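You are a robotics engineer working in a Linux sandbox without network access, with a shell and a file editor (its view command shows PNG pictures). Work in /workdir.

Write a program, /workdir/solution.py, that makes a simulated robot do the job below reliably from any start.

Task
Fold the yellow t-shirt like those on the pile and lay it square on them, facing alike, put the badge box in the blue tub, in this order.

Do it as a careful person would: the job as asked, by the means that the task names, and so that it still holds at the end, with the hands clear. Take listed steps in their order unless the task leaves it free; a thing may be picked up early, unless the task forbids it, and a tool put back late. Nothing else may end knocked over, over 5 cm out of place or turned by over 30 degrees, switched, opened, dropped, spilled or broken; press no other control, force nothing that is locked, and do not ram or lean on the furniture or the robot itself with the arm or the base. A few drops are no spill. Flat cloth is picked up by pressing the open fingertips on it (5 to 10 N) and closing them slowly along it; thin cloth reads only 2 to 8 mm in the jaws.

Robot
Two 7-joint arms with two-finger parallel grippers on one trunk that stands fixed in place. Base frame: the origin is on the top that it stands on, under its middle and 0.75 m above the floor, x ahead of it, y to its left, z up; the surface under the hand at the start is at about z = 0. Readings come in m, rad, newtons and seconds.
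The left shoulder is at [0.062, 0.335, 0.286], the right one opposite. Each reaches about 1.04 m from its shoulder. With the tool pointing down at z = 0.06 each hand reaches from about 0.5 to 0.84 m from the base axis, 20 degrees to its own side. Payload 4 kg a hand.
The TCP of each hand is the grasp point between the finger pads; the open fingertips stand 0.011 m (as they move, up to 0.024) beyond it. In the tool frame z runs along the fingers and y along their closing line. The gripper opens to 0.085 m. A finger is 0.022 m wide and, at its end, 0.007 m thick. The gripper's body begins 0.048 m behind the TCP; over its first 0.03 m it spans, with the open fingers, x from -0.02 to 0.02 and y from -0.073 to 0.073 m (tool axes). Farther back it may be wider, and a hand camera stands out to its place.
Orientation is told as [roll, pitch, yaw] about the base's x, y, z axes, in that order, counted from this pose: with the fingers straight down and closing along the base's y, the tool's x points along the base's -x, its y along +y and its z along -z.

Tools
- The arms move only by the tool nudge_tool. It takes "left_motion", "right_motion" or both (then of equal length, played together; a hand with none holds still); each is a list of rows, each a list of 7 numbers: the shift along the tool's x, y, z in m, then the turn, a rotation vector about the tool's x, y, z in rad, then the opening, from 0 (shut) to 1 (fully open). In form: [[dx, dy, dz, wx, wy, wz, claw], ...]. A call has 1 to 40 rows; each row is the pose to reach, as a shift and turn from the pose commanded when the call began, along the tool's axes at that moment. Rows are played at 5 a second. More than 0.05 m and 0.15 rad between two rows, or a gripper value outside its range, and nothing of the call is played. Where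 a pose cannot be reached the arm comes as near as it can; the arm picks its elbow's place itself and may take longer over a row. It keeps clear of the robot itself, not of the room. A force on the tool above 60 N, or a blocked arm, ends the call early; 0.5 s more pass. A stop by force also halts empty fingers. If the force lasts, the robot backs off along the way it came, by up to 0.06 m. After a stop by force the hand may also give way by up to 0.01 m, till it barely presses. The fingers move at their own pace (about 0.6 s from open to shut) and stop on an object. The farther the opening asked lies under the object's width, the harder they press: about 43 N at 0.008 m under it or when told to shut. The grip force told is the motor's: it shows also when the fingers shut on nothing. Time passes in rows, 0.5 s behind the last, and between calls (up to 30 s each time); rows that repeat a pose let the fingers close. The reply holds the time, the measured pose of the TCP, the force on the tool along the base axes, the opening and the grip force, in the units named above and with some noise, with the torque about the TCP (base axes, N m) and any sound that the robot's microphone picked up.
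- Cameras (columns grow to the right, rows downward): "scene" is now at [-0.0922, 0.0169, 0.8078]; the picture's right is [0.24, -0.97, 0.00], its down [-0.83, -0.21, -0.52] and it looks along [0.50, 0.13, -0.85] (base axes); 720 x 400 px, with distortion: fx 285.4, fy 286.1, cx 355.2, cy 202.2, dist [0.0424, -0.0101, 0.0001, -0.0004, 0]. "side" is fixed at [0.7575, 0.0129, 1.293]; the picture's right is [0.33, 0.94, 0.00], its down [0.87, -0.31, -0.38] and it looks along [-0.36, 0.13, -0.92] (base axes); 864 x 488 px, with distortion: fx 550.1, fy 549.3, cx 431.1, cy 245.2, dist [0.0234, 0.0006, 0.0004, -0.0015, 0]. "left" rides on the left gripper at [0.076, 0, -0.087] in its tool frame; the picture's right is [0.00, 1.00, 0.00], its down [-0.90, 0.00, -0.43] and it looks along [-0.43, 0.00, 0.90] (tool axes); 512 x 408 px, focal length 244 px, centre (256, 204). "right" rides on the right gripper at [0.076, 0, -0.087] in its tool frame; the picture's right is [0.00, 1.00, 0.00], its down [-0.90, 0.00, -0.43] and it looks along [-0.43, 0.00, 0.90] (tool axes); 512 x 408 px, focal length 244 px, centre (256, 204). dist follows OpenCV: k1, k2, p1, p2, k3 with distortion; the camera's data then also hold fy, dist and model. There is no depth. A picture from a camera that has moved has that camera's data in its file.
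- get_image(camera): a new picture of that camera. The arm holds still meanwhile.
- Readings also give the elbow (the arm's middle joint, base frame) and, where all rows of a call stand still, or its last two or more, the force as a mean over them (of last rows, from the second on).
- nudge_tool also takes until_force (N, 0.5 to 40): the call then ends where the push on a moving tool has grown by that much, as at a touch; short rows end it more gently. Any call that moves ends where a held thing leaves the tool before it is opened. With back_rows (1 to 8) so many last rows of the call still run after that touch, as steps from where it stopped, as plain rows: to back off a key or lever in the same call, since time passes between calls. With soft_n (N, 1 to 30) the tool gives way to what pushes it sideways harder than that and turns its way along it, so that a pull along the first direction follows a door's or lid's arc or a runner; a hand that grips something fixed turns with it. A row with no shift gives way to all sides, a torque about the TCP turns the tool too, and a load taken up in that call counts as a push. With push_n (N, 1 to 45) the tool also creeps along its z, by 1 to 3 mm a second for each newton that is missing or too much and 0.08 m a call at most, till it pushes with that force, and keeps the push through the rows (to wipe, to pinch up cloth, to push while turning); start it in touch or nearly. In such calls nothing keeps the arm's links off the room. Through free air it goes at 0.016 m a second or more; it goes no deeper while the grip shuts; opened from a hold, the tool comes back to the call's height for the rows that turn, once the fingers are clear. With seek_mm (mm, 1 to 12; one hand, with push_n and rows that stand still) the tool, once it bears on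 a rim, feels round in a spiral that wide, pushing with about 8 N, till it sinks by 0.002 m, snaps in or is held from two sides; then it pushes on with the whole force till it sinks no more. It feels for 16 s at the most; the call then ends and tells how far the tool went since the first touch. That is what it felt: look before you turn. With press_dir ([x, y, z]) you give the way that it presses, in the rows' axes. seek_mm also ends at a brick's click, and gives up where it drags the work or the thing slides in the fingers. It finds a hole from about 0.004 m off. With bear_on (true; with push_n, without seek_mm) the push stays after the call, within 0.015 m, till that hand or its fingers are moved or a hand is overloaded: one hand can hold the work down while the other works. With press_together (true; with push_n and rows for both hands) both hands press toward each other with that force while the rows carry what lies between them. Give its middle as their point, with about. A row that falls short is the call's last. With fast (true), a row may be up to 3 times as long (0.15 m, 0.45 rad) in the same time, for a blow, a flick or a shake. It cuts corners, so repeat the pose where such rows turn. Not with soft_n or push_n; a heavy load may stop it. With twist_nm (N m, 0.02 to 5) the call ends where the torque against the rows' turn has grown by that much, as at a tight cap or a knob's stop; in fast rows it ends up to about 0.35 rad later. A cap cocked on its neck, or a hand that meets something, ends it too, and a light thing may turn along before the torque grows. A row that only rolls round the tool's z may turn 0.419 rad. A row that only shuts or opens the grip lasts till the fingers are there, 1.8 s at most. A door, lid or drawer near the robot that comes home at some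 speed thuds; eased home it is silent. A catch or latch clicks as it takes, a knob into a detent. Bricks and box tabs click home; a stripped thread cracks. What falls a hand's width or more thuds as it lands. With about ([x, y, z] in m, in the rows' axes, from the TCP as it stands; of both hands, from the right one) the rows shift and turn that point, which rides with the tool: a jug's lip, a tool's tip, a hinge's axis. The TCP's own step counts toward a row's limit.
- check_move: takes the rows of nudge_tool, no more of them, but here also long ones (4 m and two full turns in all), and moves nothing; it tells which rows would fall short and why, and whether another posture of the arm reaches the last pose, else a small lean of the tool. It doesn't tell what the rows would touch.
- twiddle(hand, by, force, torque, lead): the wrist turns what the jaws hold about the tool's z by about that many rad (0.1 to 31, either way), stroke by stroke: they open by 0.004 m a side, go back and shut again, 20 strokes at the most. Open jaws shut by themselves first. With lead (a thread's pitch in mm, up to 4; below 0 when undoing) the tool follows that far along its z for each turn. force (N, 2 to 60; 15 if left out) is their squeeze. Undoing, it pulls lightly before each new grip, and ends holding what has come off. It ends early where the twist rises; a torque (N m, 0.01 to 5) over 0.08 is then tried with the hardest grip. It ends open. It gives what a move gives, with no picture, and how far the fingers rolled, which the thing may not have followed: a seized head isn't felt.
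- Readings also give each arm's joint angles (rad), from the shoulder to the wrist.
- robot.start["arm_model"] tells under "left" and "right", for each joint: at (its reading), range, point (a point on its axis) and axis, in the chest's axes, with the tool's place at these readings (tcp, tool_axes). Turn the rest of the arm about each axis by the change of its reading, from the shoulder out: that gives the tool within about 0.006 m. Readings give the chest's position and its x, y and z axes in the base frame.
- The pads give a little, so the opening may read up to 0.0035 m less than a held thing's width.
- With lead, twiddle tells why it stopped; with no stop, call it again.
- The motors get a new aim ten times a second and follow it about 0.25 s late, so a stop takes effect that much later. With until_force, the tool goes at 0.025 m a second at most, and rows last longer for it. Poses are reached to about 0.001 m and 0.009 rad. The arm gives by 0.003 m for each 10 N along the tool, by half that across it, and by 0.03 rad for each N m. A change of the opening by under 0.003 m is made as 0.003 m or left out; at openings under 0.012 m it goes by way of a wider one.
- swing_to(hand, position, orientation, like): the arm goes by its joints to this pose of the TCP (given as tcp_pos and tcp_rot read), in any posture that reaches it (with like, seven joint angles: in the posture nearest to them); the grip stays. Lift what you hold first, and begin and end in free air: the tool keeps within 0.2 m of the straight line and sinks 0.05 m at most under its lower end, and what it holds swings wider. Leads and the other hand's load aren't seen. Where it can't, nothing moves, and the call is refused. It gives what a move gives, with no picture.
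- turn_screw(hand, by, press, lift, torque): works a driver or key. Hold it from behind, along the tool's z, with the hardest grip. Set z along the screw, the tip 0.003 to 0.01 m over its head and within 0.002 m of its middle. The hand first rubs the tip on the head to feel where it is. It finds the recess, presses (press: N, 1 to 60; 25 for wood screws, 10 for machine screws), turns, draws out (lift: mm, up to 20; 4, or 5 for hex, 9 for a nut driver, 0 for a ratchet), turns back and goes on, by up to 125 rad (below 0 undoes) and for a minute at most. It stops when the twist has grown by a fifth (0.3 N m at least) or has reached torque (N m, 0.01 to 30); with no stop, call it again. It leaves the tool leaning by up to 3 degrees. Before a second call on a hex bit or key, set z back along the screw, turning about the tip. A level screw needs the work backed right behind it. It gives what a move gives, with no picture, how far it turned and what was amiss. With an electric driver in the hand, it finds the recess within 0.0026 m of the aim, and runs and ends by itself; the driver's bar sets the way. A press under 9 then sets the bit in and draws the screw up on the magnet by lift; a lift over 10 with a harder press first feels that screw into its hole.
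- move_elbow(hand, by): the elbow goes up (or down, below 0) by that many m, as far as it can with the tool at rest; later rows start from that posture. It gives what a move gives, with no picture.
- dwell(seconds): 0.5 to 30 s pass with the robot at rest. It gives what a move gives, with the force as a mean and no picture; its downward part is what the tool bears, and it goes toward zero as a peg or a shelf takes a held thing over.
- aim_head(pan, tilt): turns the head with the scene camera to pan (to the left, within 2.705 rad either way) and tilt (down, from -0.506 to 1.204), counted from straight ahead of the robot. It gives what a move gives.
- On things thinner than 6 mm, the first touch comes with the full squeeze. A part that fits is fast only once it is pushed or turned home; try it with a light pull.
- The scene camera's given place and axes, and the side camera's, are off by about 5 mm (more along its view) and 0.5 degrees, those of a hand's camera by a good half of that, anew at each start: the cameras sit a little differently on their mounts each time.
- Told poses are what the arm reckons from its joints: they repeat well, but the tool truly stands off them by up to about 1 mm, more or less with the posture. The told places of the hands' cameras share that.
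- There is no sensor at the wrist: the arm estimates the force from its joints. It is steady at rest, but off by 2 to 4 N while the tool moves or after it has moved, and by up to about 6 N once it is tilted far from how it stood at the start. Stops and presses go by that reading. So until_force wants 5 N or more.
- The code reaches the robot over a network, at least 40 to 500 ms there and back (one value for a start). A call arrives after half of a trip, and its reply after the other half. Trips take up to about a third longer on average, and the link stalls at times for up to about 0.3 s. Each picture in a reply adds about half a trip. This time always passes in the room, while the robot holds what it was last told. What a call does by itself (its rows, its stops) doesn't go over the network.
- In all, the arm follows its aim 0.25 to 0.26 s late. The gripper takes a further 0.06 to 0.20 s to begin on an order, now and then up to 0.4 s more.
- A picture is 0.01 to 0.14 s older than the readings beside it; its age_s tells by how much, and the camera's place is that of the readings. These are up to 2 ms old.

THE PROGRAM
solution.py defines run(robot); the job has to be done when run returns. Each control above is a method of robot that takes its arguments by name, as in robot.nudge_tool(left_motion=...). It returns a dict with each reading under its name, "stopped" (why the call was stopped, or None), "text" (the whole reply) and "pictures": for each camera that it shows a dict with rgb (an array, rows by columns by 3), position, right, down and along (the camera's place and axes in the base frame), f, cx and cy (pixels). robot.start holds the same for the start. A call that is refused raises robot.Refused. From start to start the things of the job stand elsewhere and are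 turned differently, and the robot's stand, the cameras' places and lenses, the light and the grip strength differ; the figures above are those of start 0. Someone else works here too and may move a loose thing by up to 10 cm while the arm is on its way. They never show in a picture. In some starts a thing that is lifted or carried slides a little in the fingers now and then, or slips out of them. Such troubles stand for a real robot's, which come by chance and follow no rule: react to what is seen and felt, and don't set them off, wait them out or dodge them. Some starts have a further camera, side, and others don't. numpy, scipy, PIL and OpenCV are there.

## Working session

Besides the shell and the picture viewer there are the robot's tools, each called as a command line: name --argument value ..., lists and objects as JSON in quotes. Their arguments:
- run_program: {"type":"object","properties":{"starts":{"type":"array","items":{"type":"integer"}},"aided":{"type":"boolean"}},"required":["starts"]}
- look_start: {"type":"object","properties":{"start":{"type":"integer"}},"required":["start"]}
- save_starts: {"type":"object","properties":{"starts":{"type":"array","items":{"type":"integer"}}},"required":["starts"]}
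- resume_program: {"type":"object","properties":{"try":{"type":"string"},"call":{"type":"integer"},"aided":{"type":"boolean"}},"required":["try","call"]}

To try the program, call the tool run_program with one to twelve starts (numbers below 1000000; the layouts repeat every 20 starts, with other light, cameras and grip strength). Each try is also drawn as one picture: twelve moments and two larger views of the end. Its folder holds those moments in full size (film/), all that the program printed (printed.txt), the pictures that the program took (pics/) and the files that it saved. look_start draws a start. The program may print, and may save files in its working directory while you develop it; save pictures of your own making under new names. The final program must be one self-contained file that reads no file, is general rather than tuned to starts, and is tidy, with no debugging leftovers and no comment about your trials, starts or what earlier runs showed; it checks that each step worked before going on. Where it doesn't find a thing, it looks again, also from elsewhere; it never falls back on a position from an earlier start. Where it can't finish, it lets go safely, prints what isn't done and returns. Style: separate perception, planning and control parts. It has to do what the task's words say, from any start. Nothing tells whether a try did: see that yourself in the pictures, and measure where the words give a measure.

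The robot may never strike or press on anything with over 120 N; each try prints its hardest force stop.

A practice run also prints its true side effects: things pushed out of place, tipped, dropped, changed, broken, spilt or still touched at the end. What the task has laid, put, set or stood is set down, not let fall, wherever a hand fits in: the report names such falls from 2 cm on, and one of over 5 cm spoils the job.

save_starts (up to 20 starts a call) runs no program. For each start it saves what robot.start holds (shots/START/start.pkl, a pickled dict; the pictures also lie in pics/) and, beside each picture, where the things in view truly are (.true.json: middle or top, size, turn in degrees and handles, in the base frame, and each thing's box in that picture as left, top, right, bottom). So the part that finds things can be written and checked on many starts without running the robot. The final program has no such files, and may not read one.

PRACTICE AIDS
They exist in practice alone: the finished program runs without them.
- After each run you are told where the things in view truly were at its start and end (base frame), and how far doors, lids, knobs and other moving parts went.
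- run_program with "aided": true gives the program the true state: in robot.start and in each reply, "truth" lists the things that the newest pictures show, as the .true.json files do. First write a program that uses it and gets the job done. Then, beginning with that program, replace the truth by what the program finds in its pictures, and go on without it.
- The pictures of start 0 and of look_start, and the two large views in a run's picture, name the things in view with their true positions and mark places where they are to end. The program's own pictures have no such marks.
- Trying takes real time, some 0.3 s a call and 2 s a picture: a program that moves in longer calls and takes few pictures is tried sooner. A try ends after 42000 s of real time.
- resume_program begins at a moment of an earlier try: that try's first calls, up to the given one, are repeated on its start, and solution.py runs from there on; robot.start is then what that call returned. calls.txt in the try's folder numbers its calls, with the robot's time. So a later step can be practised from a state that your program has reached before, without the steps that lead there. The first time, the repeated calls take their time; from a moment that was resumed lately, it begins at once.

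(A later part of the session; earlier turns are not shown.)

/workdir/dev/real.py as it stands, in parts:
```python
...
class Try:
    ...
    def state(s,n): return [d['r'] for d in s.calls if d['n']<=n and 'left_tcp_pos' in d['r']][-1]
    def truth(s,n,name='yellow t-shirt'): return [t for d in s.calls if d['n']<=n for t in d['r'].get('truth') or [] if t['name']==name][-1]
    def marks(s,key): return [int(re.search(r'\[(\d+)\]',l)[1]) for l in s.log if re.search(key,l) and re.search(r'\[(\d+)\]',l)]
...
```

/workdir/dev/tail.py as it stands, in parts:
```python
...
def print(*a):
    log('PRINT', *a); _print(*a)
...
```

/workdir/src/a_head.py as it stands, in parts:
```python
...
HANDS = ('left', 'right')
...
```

View /workdir/sim/v.png

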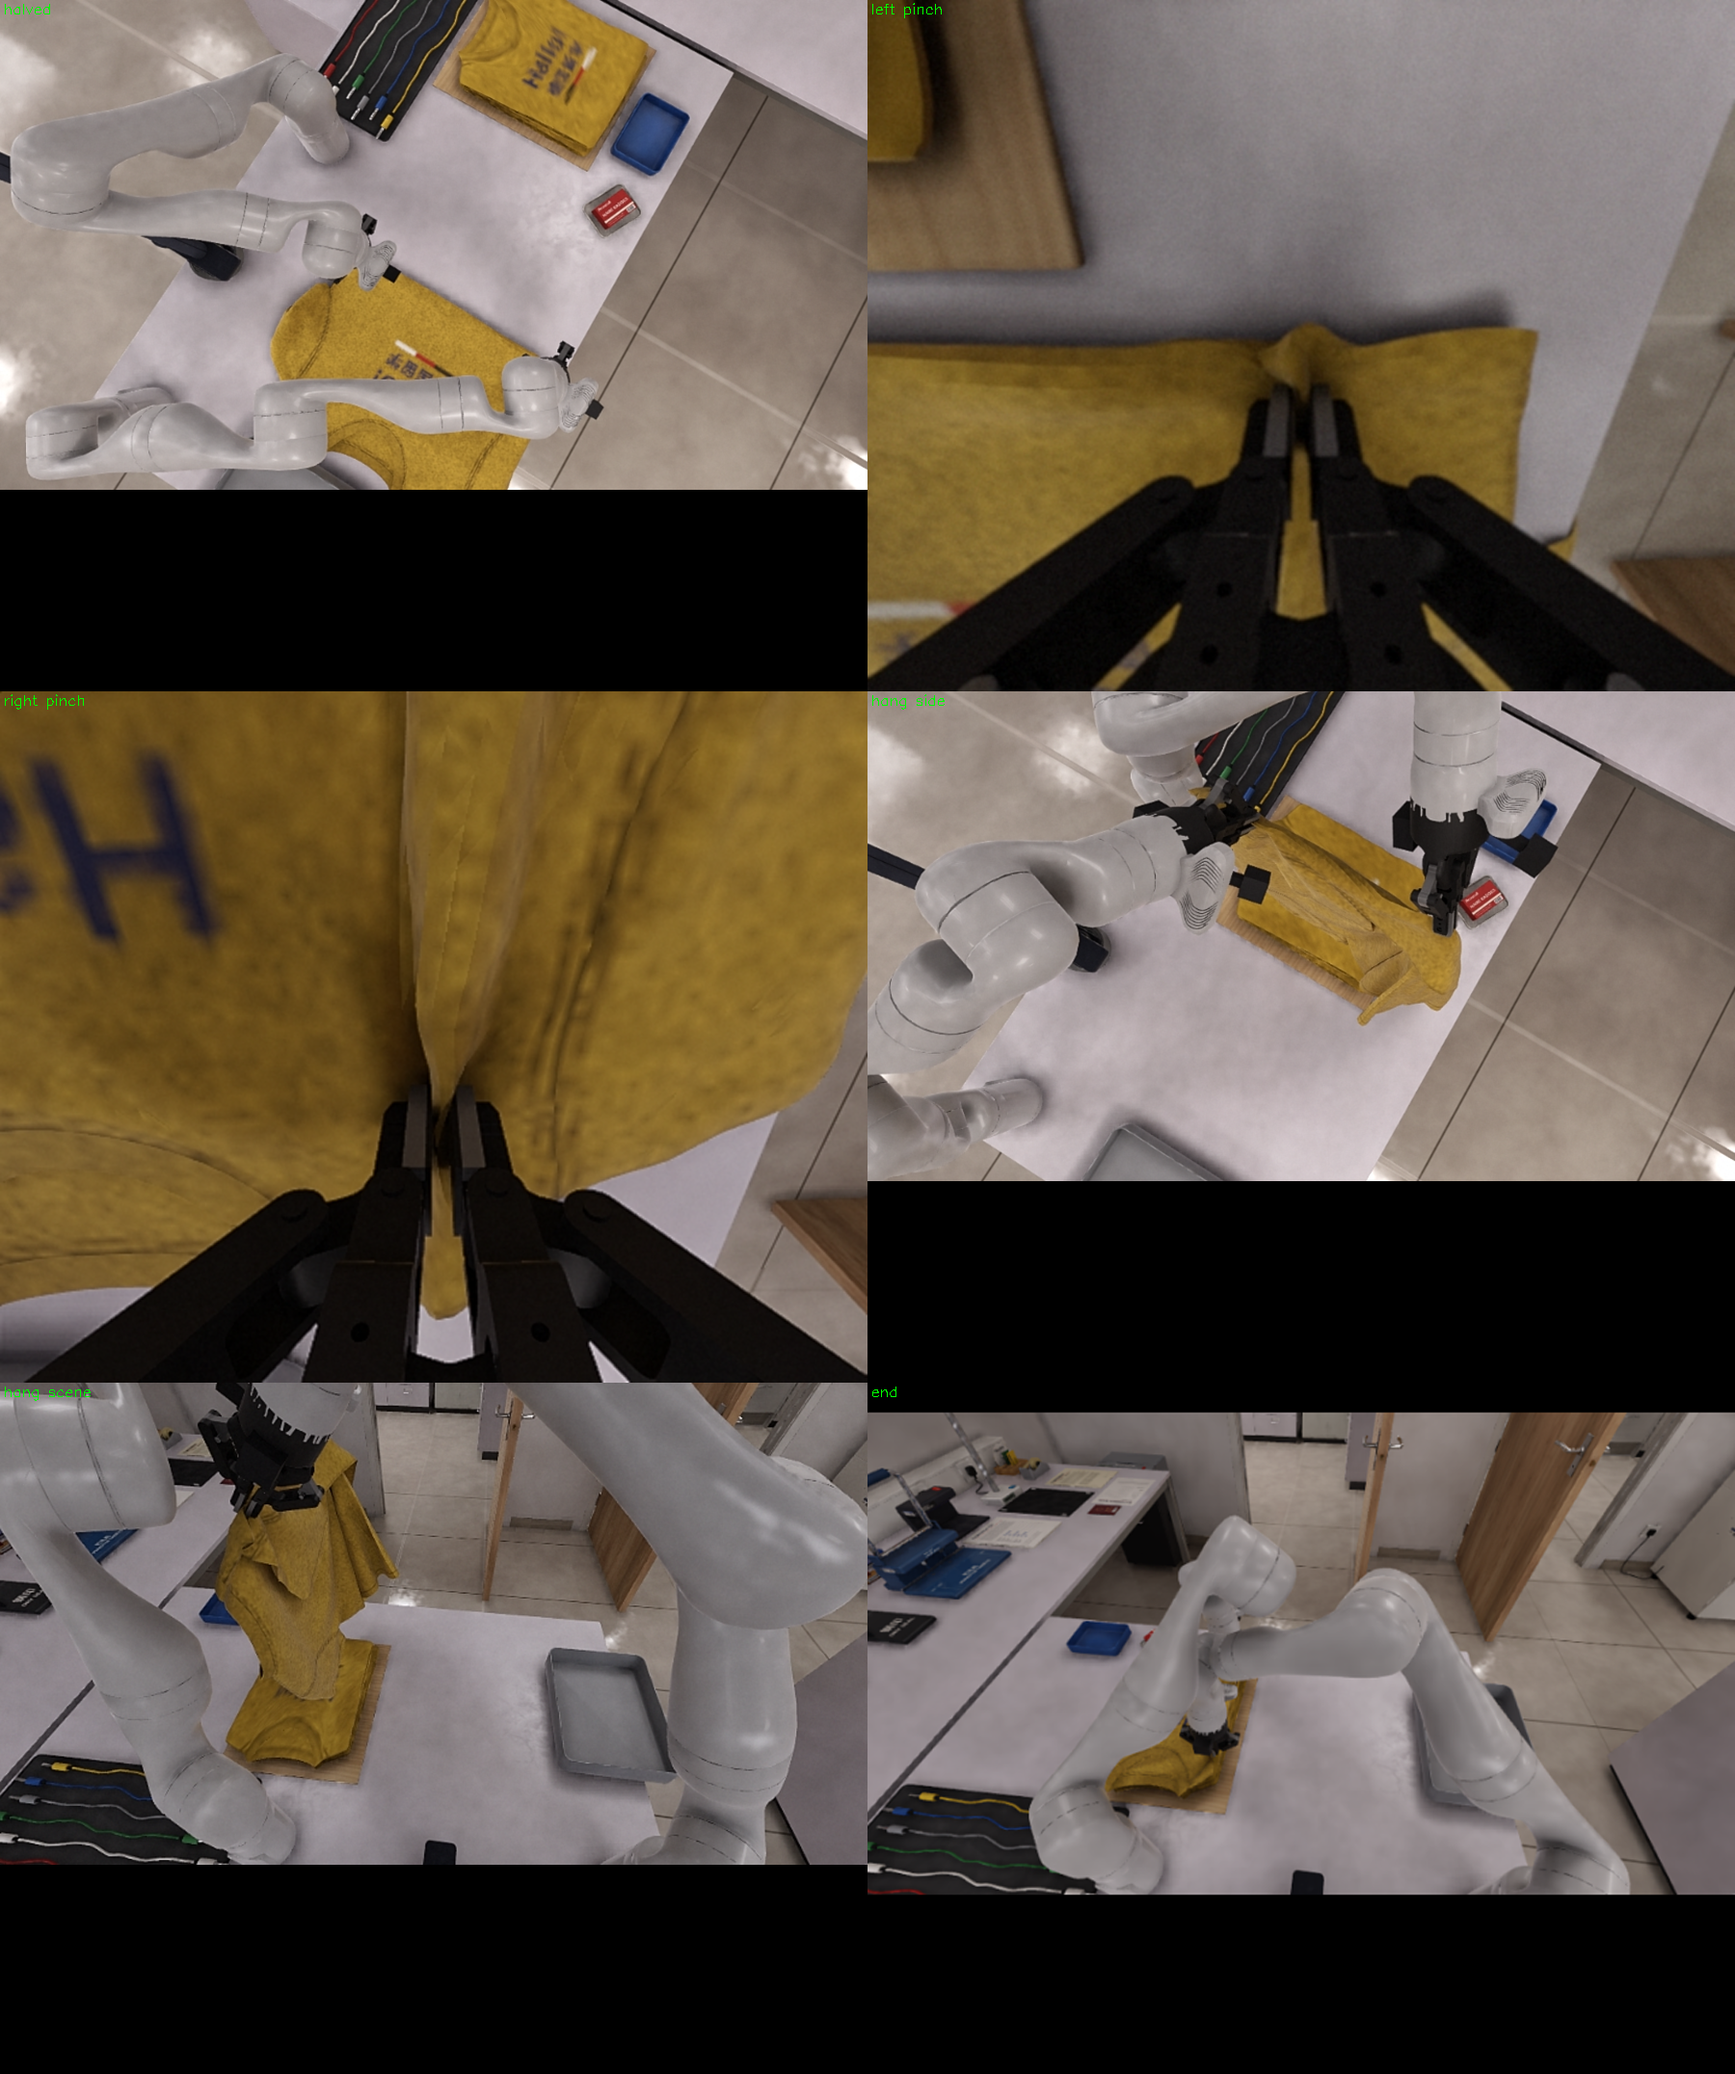

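```bash
cd /workdir; python dev/pick.py 008@0,7,1,4 4 600 '< .* lay_doubled+0:side:150,60,760,488' '< .* spread+0:side:150,60,760,488' '< .*look_closely-1:right' '< .* fold_in_half+0:side:150,60,760,488'; for s in 0 7 1 4; do echo == $s; grep -E "^<|find_print|find_neck|stance" runs/008_start$s/log.txt | sed -n '/lay_doubled/,$p' | cut -c1-150 | head -34; done
```

```text
== 0
< [52] t=106.8 lay_doubled None
  find_print 0.7455 None area 0.201
  find_neck 0.0020 P([ 0.478 -0.078] 49) area 0.201
< [57] t=109.7 shoulder_spots ([0.542 0.151],[ 0.252 -0.166])
< [59] t=123.2 pinch None
   stance [ 0.78   0.117  0.61  90.   ] 0.433
< [64] t=129.6 shows_print False
   stance [ 0.25   0.117  0.01  90.   ] 0.433
< [66] t=137.2 spread None
  find_print 0.3289 P([0.132 0.115] -86) area 0.250
  find_print 0.3185 P([0.136 0.114] -85) area 0.175
< [73] t=146.2 look_closely (,P([0.136 0.114] -85))
< [73] t=146.2 fold_misfits [0.1 0.1]
< [73] t=146.2 assess flat
  find_neck 0.0056 None area 0.250
< [73] t=146.2 seam_spots ([ 0.517 -0.096],[0.483 0.335])
< [75] t=159.0 pinch None
   stance [  0.48   -0.215   0.413 180.   ] 0.432
   stance [  0.48    0.158   0.01  180.   ] 0.432
< [82] t=173.9 fold_in_half None
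  find_print 0.2200 P([ 0.405 -0.236] -10) area 0.193
  find_print 0.1945 P([ 0.403 -0.234] -11) area 0.194
< [91] t=191.9 look_closely (,P([ 0.403 -0.234] -11))
< [91] t=191.9 fold_misfits [0.009 0.068]
< [91] t=191.9 assess crumpled
  find_neck 0.0040 None area 0.193
< [95] t=207.8 pinch None
< [97] t=207.8 pick_up right
< [100] t=213.6 hanging_tip [ 0.586 -0.06   0.413]
< [102] t=213.6 hanging_tip [ 0.585 -0.058  0.413]
< [102] t=213.6 find_tip [ 0.586 -0.059  0.413]
< [103] t=220.1 take_tip None
== 7
< [64] t=138.6 lay_doubled None
  find_print 0.9288 None area 0.201
  find_neck 0.0013 P([ 0.451 -0.089] 46) area 0.201
< [69] t=141.6 shoulder_spots ([0.528 0.137],[ 0.28  -0.146])
< [71] t=156.5 pinch None
   stance [ 0.78   0.152  0.61  90.   ] 0.376
< [76] t=162.9 shows_print False
   stance [ 0.25   0.152  0.01  90.   ] 0.376
< [78] t=170.4 spread None
  find_print 0.4092 P([0.581 0.136] 88) area 0.242
  find_print 0.3881 P([0.179 0.154] -92) area 0.176
< [87] t=187.2 look_closely (,P([0.179 0.154] -92))
< [87] t=187.2 fold_misfits [0.1 0.1]
< [87] t=187.2 assess flat
  find_neck 0.0061 None area 0.242
< [87] t=187.2 seam_spots ([ 0.539 -0.07 ],[0.554 0.336])
< [89] t=200.0 pinch None
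   stance [  0.48   -0.215   0.418 180.   ] 0.407
   stance [  0.48    0.163   0.01  180.   ] 0.407
< [96] t=215.0 fold_in_half None
  find_print 0.0884 P([ 0.396 -0.295] -13) area 0.174
  find_print 0.1177 P([ 0.394 -0.29 ] -12) area 0.168
< [103] t=224.5 look_closely (,P([ 0.394 -0.29 ] -12))
< [103] t=224.5 fold_misfits [0.071 0.1  ]
< [103] t=224.5 assess crumpled
  find_neck 0.0070 None area 0.174
< [107] t=236.0 pinch None
== 1
< [56] t=109.7 lay_doubled None
  find_print 0.8323 None area 0.210
  find_neck 0.0013 P([ 0.495 -0.065] 50) area 0.210
< [61] t=112.7 shoulder_spots ([0.547 0.17 ],[ 0.275 -0.163])
< [63] t=125.7 pinch None
   stance [ 0.78   0.119  0.61  90.   ] 0.428
< [68] t=131.6 shows_print False
   stance [ 0.25   0.119  0.01  90.   ] 0.428
< [70] t=139.7 spread None
  find_print 0.3114 P([0.141 0.095] -83) area 0.253
  find_print 0.2372 P([0.144 0.118] -89) area 0.174
< [77] t=147.9 look_closely (,P([0.144 0.118] -89))
< [77] t=147.9 fold_misfits [0.1 0.1]
< [77] t=147.9 assess flat
  find_neck 0.0065 None area 0.253
< [77] t=147.9 seam_spots ([ 0.512 -0.074],[0.507 0.351])
< [79] t=160.7 pinch None
   stance [  0.48   -0.215   0.416 180.   ] 0.423
   stance [  0.48    0.161   0.01  180.   ] 0.423
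< [86] t=175.1 fold_in_half None
  find_print 0.0729 P([ 0.49  -0.213] -1) area 0.176
  find_print 0.0777 P([ 0.487 -0.212] -1) area 0.173
< [95] t=192.8 look_closely (,P([ 0.487 -0.212] -1))
< [95] t=192.8 fold_misfits [0.01  0.017]
< [95] t=192.8 assess halved
< [97] t=196.5 find_pile B([0.371 0.734] 0 [0.366 0.288 0.043])
< [102] t=211.6 find_pile B([0.372 0.369] 0 [0.368 0.288 0.043])
< [102] t=211.6 slide_board None
< [102] t=211.6 fold_misfits [0.008 0.015]
< [104] t=221.8 pinch None
   stance [0.417 0.283 0.594 0.   ] 0.257
== 4
< [60] t=100.6 lay_doubled None
  find_print 0.7248 None area 0.229
  find_neck 0.0018 P([ 0.536 -0.047] 53) area 0.229
< [65] t=102.9 shoulder_spots ([0.579 0.19 ],[ 0.317 -0.151])
< [67] t=116.0 pinch None
   stance [ 0.78   0.121  0.61  90.   ] 0.43
< [72] t=122.2 shows_print False
   stance [ 0.25   0.121  0.01  90.   ] 0.43
< [74] t=129.1 spread None
  find_print 0.2858 P([0.13 0.13] -92) area 0.252
  find_print 0.2916 P([0.131 0.125] -92) area 0.187
< [81] t=137.7 look_closely (,P([0.131 0.125] -92))
< [81] t=137.7 fold_misfits [0.1 0.1]
< [81] t=137.7 assess flat
  find_neck 0.0063 None area 0.252
< [81] t=137.7 seam_spots ([ 0.485 -0.09 ],[0.499 0.342])
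< [83] t=150.6 pinch None
   stance [  0.48   -0.215   0.411 180.   ] 0.432
   stance [  0.48    0.156   0.01  180.   ] 0.432
< [90] t=162.3 fold_in_half None
  find_print 0.1178 P([ 0.483 -0.207] 0) area 0.182
  find_print 0.1230 P([ 0.484 -0.212] -0) area 0.183
< [99] t=178.3 look_closely (,P([ 0.484 -0.212] -0))
< [99] t=178.3 fold_misfits [0.02 0.02]
< [99] t=178.3 assess halved
< [101] t=181.6 find_pile B([0.378 0.729] 2 [0.361 0.283 0.043])
< [106] t=195.5 find_pile B([0.376 0.364] 0 [0.36  0.285 0.043])
< [106] t=195.5 slide_board None
< [106] t=195.5 fold_misfits [0.021 0.021]
< [108] t=205.1 pinch None
   stance [0.425 0.275 0.592 0.481] 0.256
   stance [0.425 0.242 0.055 0.481] 0.256
```

View /workdir/sim/v.png

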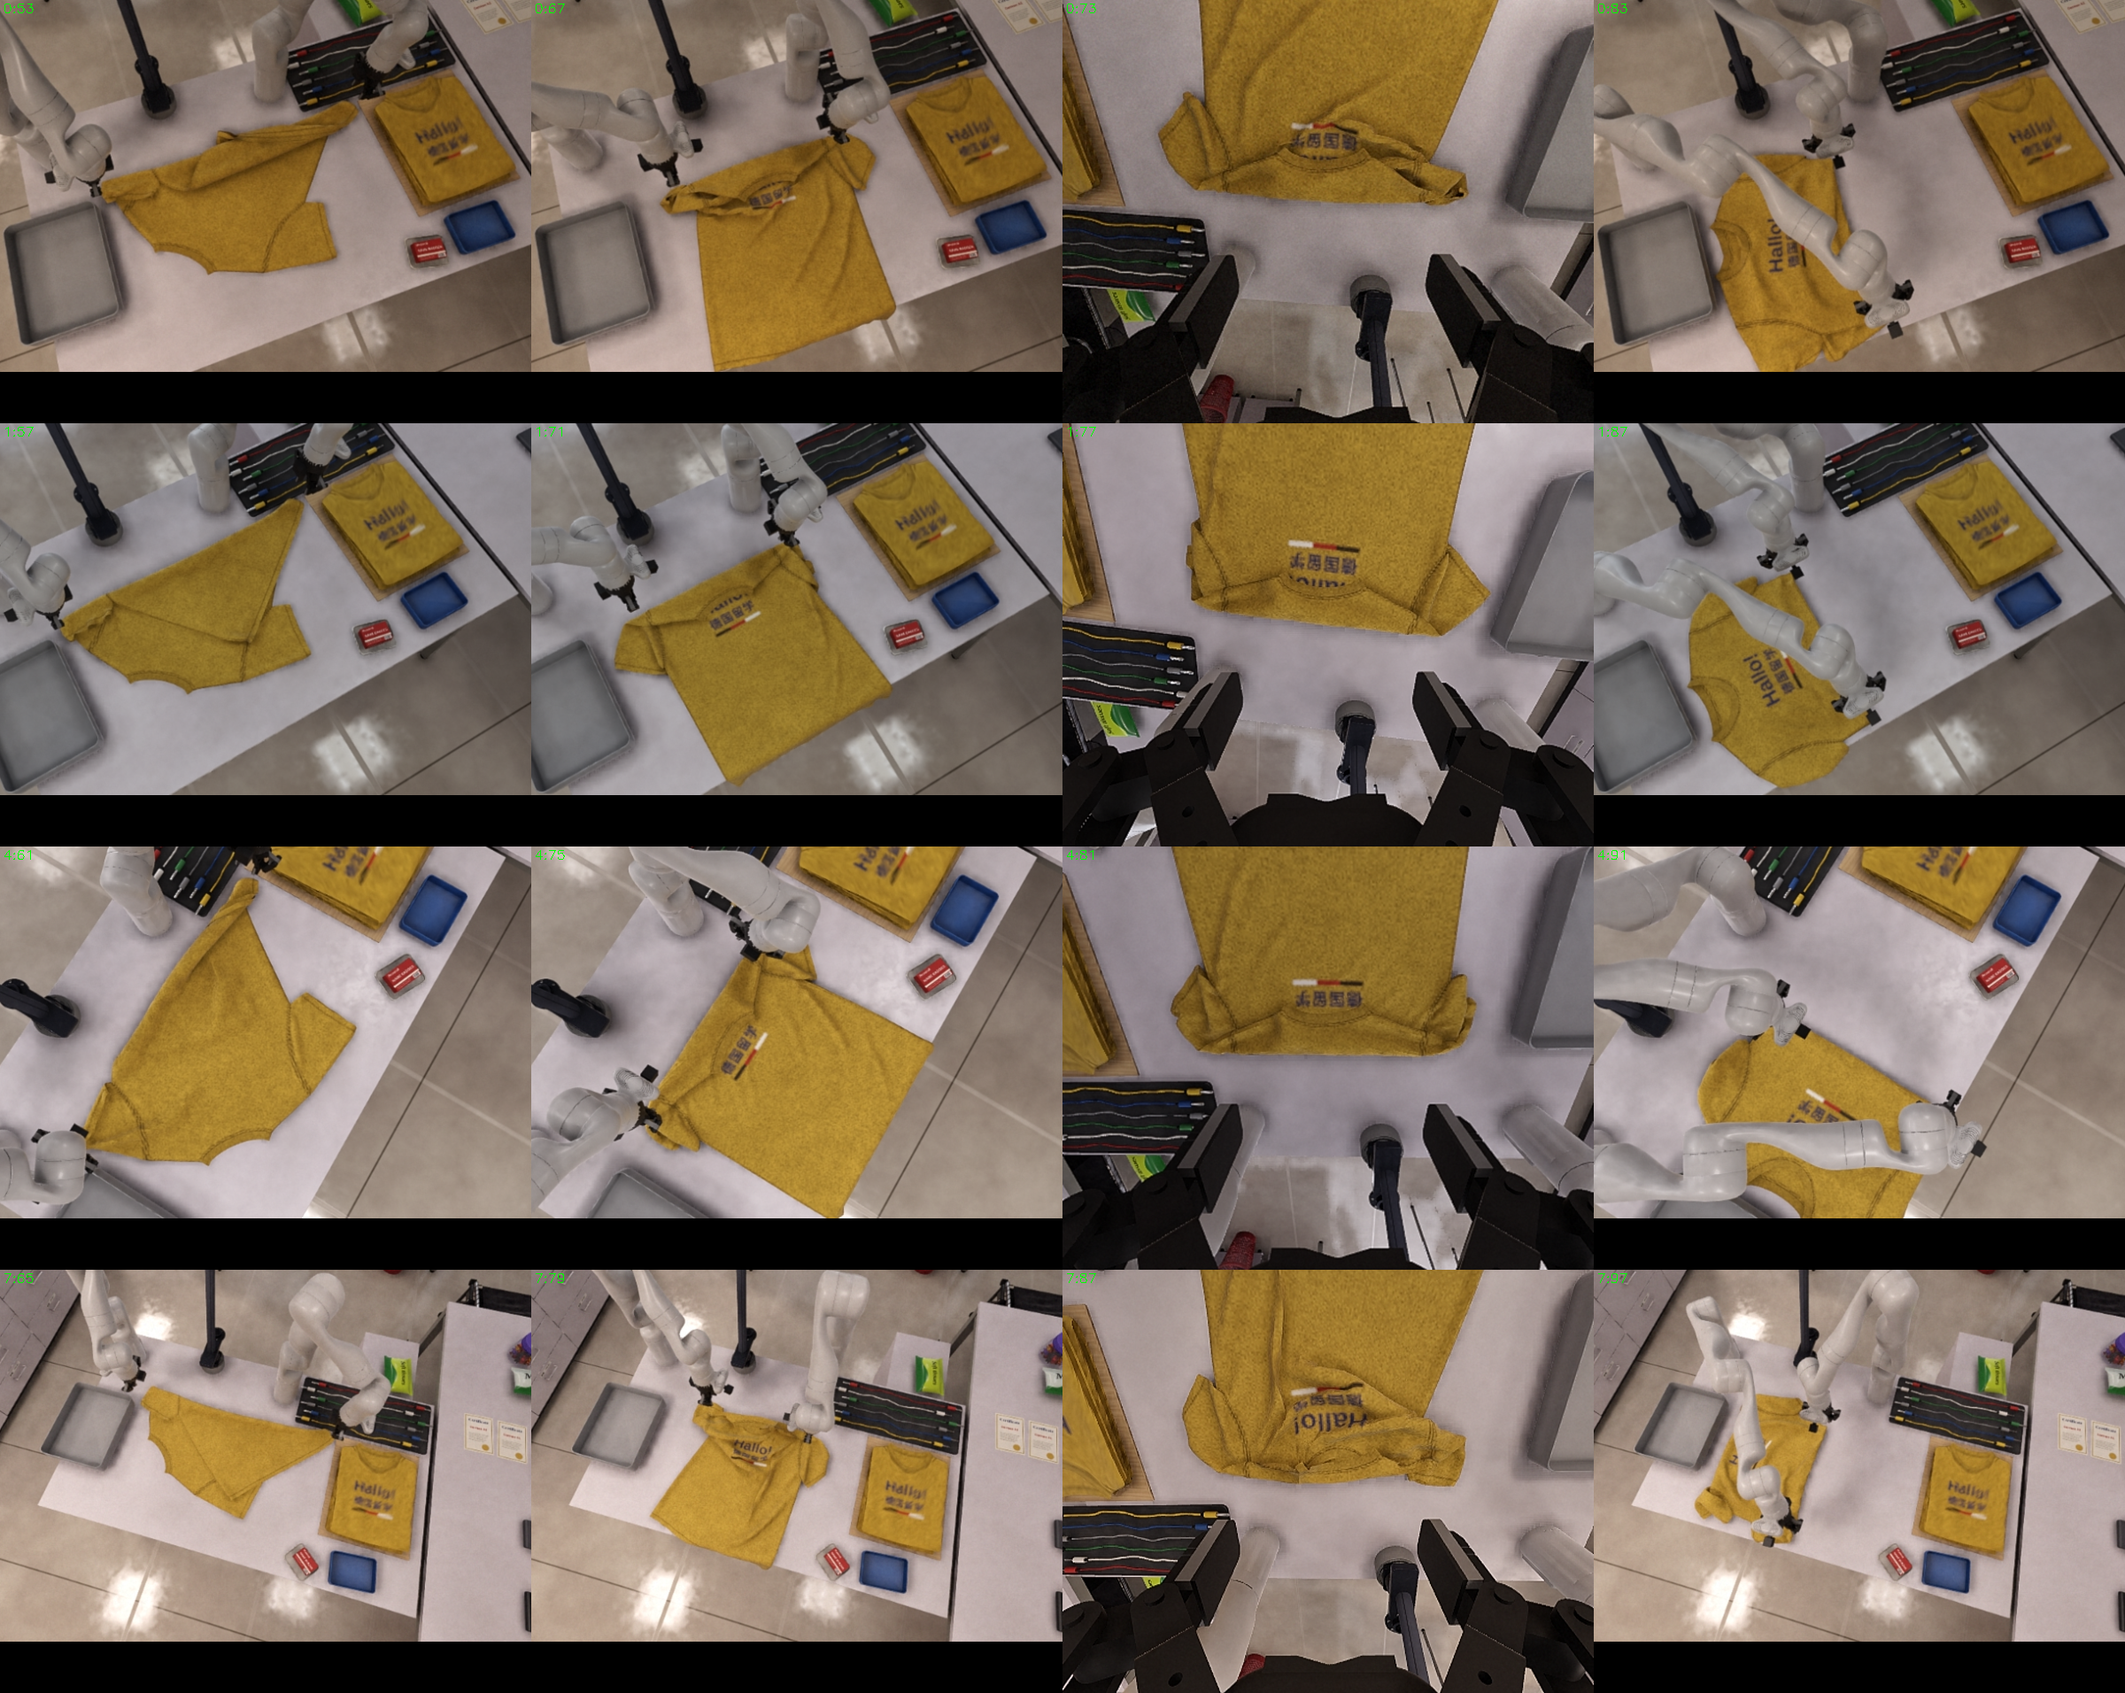

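```bash
cd /workdir; python dev/pick.py 008@0,7,1,4 5 480 '< .* lay_doubled+0:right' '< .* pinch+0:right' '< .* pinch+0:left' '< .*shows_print-1:scene:160,0,560,400' '< .*shows_print-1:side:150,60,760,488'; python - <<'E'
import sys; sys.path.insert(0,'dev')
from real import *
for s in (0,7,1,4):
    t=Try('008',s)
    for key in ('< .* lay_doubled','< .* pinch','< .*shows_print','< .* spread','< .* fold_in_half'):
        n=t.marks(key)[0]; tr=t.truth(n+1); print(s,key[5:],n,np.array(tr['own_corners']).tolist(),tr['neck'],tr['lies_open'],[t.state(n)[h+'_width'] for h in HANDS])
E
```

```text
0 lay_doubled 52 [[0.154, 0.134, 0.027], [0.217, 0.553, 0.008], [0.604, 0.295, 0.006], [0.232, -0.228, 0.011]] [0.465, -0.061, 0.002] 0.58 [0.0372, 0.0372]
0 pinch 59 [[0.158, 0.129, 0.027], [0.231, 0.544, 0.008], [0.616, 0.282, 0.006], [0.253, -0.221, 0.027]] [0.467, -0.055, 0.002] 0.55 [0.0053, 0.0048]
0 hows_print 64 [[0.736, -0.145, 0.003], [0.758, 0.327, -0.063], [0.309, 0.432, 0.004], [0.266, -0.159, 0.018]] [0.323, 0.132, 0.02] 0.73 [0.0031, 0.0043]
0 spread 66 [[0.736, -0.145, 0.003], [0.756, 0.327, -0.064], [0.311, 0.434, 0.004], [0.277, -0.164, 0.014]] [0.321, 0.132, 0.006] 0.74 [0.0384, 0.0396]
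0 fold_in_half 82 [[0.759, -0.012, -0.016], [0.3, -0.126, 0.002], [0.232, -0.045, 0.001], [0.729, -0.164, 0.003]] [0.407, -0.2, 0.002] 0.56 [0.0391, 0.0401]
7 lay_doubled 64 [[0.541, 0.24, 0.006], [0.197, 0.566, 0.004], [0.592, 0.276, 0.007], [0.237, -0.225, 0.008]] [0.436, -0.07, 0.002] 0.57 [0.0377, 0.0371]
7 pinch 71 [[0.555, 0.227, 0.006], [0.207, 0.555, 0.004], [0.607, 0.262, 0.007], [0.269, -0.222, 0.009]] [0.428, -0.064, 0.003] 0.54 [0.0054, 0.0041]
7 hows_print 76 [[0.702, -0.126, 0.002], [0.754, 0.319, -0.08], [0.32, 0.42, 0.001], [0.256, -0.1, 0.033]] [0.282, 0.128, 0.034] 0.69 [0.0044, 0.0037]
7 spread 78 [[0.702, -0.126, 0.002], [0.758, 0.318, -0.08], [0.321, 0.42, 0.001], [0.233, -0.12, 0.004]] [0.269, 0.135, 0.004] 0.71 [0.0394, 0.0384]
7 fold_in_half 96 [[0.729, 0.05, 0.002], [0.318, -0.074, 0.003], [0.248, -0.053, 0.001], [0.706, -0.179, 0.001]] [0.396, -0.092, 0.002] 0.51 [0.0388, 0.0391]
1 lay_doubled 56 [[0.508, 0.197, 0.017], [0.2, 0.555, 0.006], [0.612, 0.304, 0.004], [0.241, -0.227, 0.017]] [0.479, -0.053, 0.002] 0.61 [0.0377, 0.0381]
1 pinch 63 [[0.523, 0.188, 0.017], [0.219, 0.552, 0.004], [0.625, 0.291, 0.006], [0.257, -0.231, 0.016]] [0.474, -0.047, 0.002] 0.57 [0.0044, 0.0052]
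1 hows_print 68 [[0.754, -0.074, -0.079], [0.755, 0.396, -0.054], [0.334, 0.391, 0.005], [0.326, -0.208, 0.002]] [0.318, 0.119, 0.011] 0.74 [0.0041, 0.0048]
1 spread 70 [[0.757, -0.075, -0.079], [0.753, 0.396, -0.055], [0.341, 0.394, 0.006], [0.325, -0.208, 0.003]] [0.321, 0.122, 0.006] 0.74 [0.0392, 0.0377]
1 fold_in_half 86 [[0.724, -0.096, 0.002], [0.267, -0.088, 0.002], [0.234, -0.021, 0.001], [0.732, -0.037, 0.002]] [0.486, -0.194, 0.002] 0.53 [0.0385, 0.0381]
4 lay_doubled 60 [[0.389, 0.253, 0.002], [0.233, 0.546, 0.006], [0.634, 0.328, 0.006], [0.212, -0.237, 0.01]] [0.526, -0.037, 0.002] 0.67 [0.0377, 0.0372]
4 pinch 67 [[0.393, 0.25, 0.002], [0.25, 0.541, 0.005], [0.643, 0.317, 0.008], [0.223, -0.238, 0.01]] [0.518, -0.029, 0.002] 0.63 [0.0041, 0.0036]
4 hows_print 72 [[0.761, -0.098, -0.048], [0.754, 0.367, -0.053], [0.316, 0.421, 0.002], [0.329, -0.162, 0.018]] [0.322, 0.126, 0.006] 0.74 [0.0036, 0.0031]
4 spread 74 [[0.761, -0.097, -0.048], [0.754, 0.368, -0.053], [0.315, 0.424, 0.001], [0.33, -0.162, 0.018]] [0.323, 0.127, 0.006] 0.75 [0.0384, 0.0384]
4 fold_in_half 90 [[0.719, -0.097, 0.002], [0.231, -0.115, 0.002], [0.23, -0.042, 0.001], [0.758, -0.057, -0.083]] [0.481, -0.197, 0.002] 0.54 [0.0396, 0.0396]
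```

View /workdir/sim/v.png

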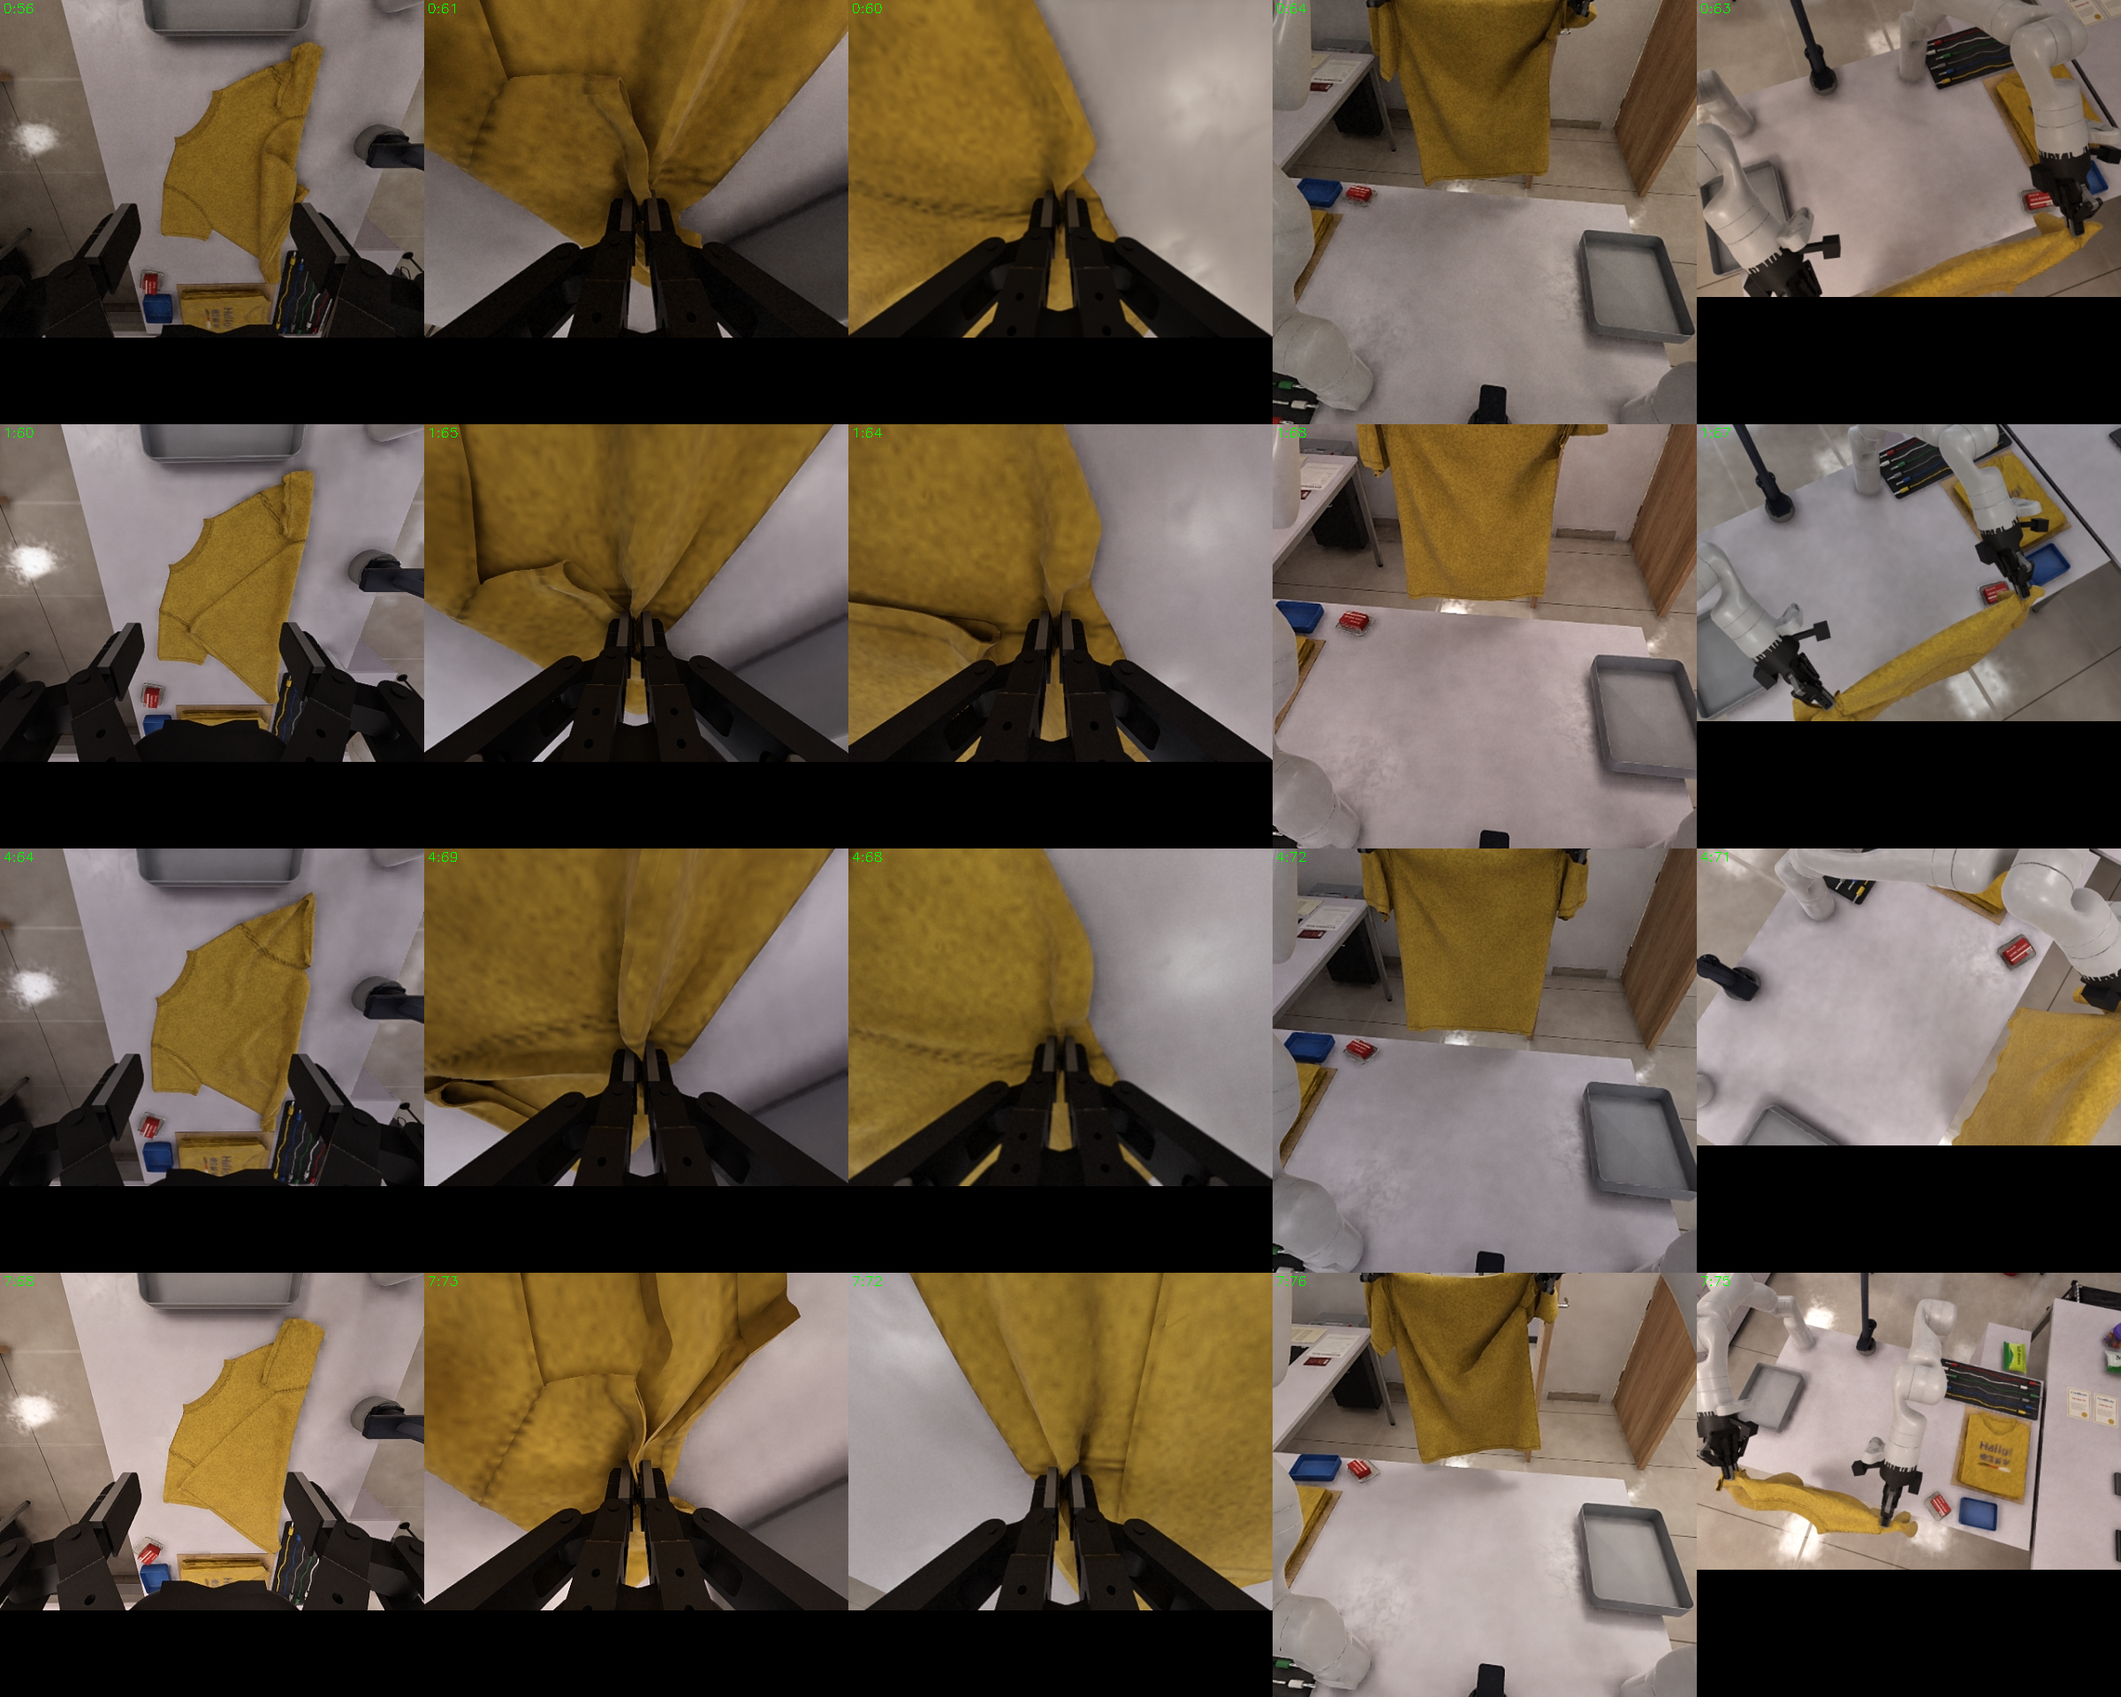

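```bash
cd /workdir; grep -n "OUTLINE\|outline\|POLY" sim/*.py | head; for d in runs/00[568]_*; do echo $d $(grep -c "lay_doubled None" $d/log.txt) $(grep "find_neck" $d/log.txt | head -3 | cut -c1-70 | tr '\n' '|'); done; sed -n 1,80p sim/cloth.py 2>/dev/null | head -120; ls sim
```

```text
sim/go.py:54:def outline(res=.002):
sim/lab.py:28:def outline(res=.002):
sim/lab.py:34:    m,o,res=outline(); m=m if ax==0 else m.T; k=np.where(m.any(1))[0]; E=[]
runs/005_start0 0
runs/005_start1 0
runs/005_start2 0
runs/005_start3 0
runs/006_start0 0
runs/006_start1 0
runs/006_start10 0
runs/006_start11 0
runs/006_start2 0
runs/006_start3 0
runs/006_start4 0
runs/006_start5 0
runs/006_start6 0
runs/006_start7 0
runs/006_start8 0
runs/006_start9 0
runs/008_start0 1 find_neck 0.0052 None area 0.036| find_neck 0.0020 P([ 0.478 -0.078] 49) area 0.201| find_neck 0.0056 None area 0.250|
runs/008_start1 1 find_neck 0.0054 None area 0.037| find_neck 0.0013 P([ 0.495 -0.065] 50) area 0.210| find_neck 0.0065 None area 0.253|
runs/008_start2 1 find_neck 0.0054 None area 0.037| find_neck 0.0055 None area 0.096| find_neck 0.0065 None area 0.166|
runs/008_start4 1 find_neck 0.0054 None area 0.037| find_neck 0.0018 P([ 0.536 -0.047] 53) area 0.229| find_neck 0.0063 None area 0.252|
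runs/008_start7 1 find_neck 0.0054 None area 0.036| find_neck 0.0013 P([ 0.451 -0.089] 46) area 0.201| find_neck 0.0061 None area 0.242|
"""local stand-in cloth: small-step position based dynamics"""
import numpy as np,cv2
from scipy.spatial import Delaunay
from jit import jit,I,F,V
HALF=[(0,.02),(.04,.016),(.077,0),(.092,.013),(.212,.063),(.374,.17),(.29,.305),(.242,.29),(.234,.45),(.228,.68)]
OUT=np.array(HALF+[(-u,v) for u,v in HALF[:0:-1]])
def mesh(s):
    B=[]
    for a,b in zip(OUT,np.roll(OUT,-1,0)):
        n=max(1,round(np.linalg.norm(b-a)/s)); B+=[a+(b-a)*k/n for k in range(n)]
    c=(OUT*1000).astype(np.float32); rng=np.random.default_rng(0)
    for j,v in enumerate(np.arange(0,.7,s*.866)):
        for u in np.arange(-20,21)*s+j%2*s/2:
            if cv2.pointPolygonTest(c,(u*1000,v*1000),True)>550*s: B.append(np.array([u,v])+rng.normal(0,.06*s,2))
    U=np.array(B); T=Delaunay(U).simplices
    ar=lambda t:((U[t[1]]-U[t[0]])[0]*(U[t[2]]-U[t[0]])[1]-(U[t[1]]-U[t[0]])[1]*(U[t[2]]-U[t[0]])[0])/2
    T=np.array([t if ar(t)>0 else t[::-1] for t in T if abs(ar(t))>1e-6 and cv2.pointPolygonTest(c,tuple(U[t].mean(0)*1000),True)>.5])
    ed={}
    for t in T:
        for k in range(3): ed.setdefault(tuple(sorted((t[k],t[k-1]))),[]).append(t[k-2])
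    return U,T,ed
SP=.022; UV,TRI,_ed=mesh(SP); N=len(UV); NT=len(TRI); NE=len(_ed)
H=.0004; HH=H*H; SUB=10; GH=H*H*9.81; TH=.003; MASS=.15/N
def coloured(L):
    L=list(L); out=[]
    while L:
        used=set(); rest=[]
        for e in L:
            if used&set(e): rest.append(e)
            else: out.append(e); used|=set(e)
        L=rest
    return out
EDG=np.array(coloured(sorted(_ed,key=lambda e:np.random.default_rng(e[0]*7919+e[1]).random())))
POS=V(N); PRE=V(N); DV=V(N); ACC=V(N); MOV=V(N); HELD=I(N); RUV=V(N); RUV[:,:2]=UV
E0=I(NE); E1=I(NE); EL=F(NE); E0[:],E1[:]=EDG.T; EL[:]=np.linalg.norm(UV[E0]-UV[E1],axis=1)
T0=I(NT); T1=I(NT); T2=I(NT); T0[:],T1[:],T2[:]=TRI.T
_b=[(e[0],e[1],*o) for e,o in _ed.items() if len(o)==2]; NB=len(_b); BI=I(NB*4); BI[:]=np.ravel(_b); BW=V(NB)
for k,q in enumerate(_b):
    x=UV[list(q)]; cr=lambda a,b:abs(a[0]*b[1]-a[1]*b[0]); cot=lambda a,b:a@b/cr(a,b)
    e0,e1,e2,e3,e4=x[1]-x[0],x[2]-x[0],x[3]-x[0],x[2]-x[1],x[3]-x[1]
    c1,c2,c3,c4=cot(e0,e1),cot(e0,e2),cot(-e0,e3),cot(-e0,e4)
    BW[k]=np.array([c3+c4,c1+c2,-c1-c3,-c2-c4])*np.sqrt(1/((cr(e0,e1)+cr(e0,e2))/2))
AREA=.365/N
PAR=F(16); CNT=I(16)   # PAR: 0 bend,1 mu cloth,2 mu table,3 damping,4 compression,5 max speed^2 ; CNT: 0 self,1 obstacle,2 caps,3 boxes,4 attach,5 frames
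def params(lb=.012,mu=.7,mut=.7,damp=1.5,comp=.01): PAR[:5]=[lb**3*9.81/AREA*HH,mu,mut,1-damp*H,comp]
params()
UP=V(4); UP[0,2]=1; UP[1,:3]=[1,1,1]; UP[2,:3]=[1,37,1369]
MC=12000; CI=I(MC*4); CW=V(MC); CN=V(MC)
OI=I(MC*2); OW=V(MC); ON=V(MC); OV=V(MC); OD=F(MC)
CA=V(64); CB=V(64); CAV=V(64); CBV=V(64); CR=F(64); CMU=F(64); CSKIP=I(64)
BC=V(16); BX=V(16); BY=V(16); BS=V(16); BV=V(16)
AI=I(3000); AW=V(1000); AT=V(1000); AV=V(1000); AF=V(1000)
EYE=V(4); EYE[:]=np.eye(4)
HEAD=I(8192); NEXT=I(N); CAP=25*GH
@jit
def rebuild():
    for i in range(8192): HEAD[i]=-1
    lo=POS[0]; hi=lo
    for i in range(N):
        p=POS[i]; lo=min(lo,p); hi=max(hi,p)
        k=int(dot(floor(p*30.0),UP[2]))&8191; NEXT[i]=HEAD[k]; HEAD[k]=i; ACC[i]=0.0-UP[0]*GH
    BS[15]=lo; BC[15]=hi
    n=0
    for t in range(NT):
        i0=T0[t]; i1=T1[t]; i2=T2[t]
        a=POS[i0]; b=POS[i1]; c=POS[i2]
        lo=min(a,min(b,c))-0.006; hi=max(a,max(b,c))+0.006
        b=b-a; c=c-a; m=cross(b,c); q=dot(m,m)
        if q<2e-9: continue
        gb=cross(c,m); gb=gb/q; gc=cross(m,b); gc=gc/q; m=m/sqrt(q)
        f=floor(lo*30.0); k0=int(dot(f,UP[2])); f=floor(hi*30.0)-f
        nx=int(X(f))+1; ny=int(Y(f))*37+1; nz=int(Z(f))*1369+1
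        for kz in range(0,nz,1369):
            for ky in range(0,ny,37):
                for kx in range(nx):
                    j=HEAD[(k0+kx+ky+kz)&8191]
                    while j>=0:
                        p=POS[j]
                        if inside(p,lo,hi) and j!=i0 and j!=i1 and j!=i2:
                            p=p-a; u=dot(p,gb); v=dot(p,gc); d=dot(p,m)
a.txt
b.txt
ck.sh
cl.py
cl2.py
cloth.py
devtest.py
go.py
heaps
jit.py
kin.py
lab.py
lab2.py
mont.py
o
old_a_head.py
old_c_control.py
render.py
t0.py
tops.py
two.sh
v.png
v1.png
v2.png
world.py
x0.py
x1.py
x2.py
x2b.py
x3.py
x4.py
x5.py
x6.py
y1.py
y2.py
y3.py
z1.py
z2.py
```

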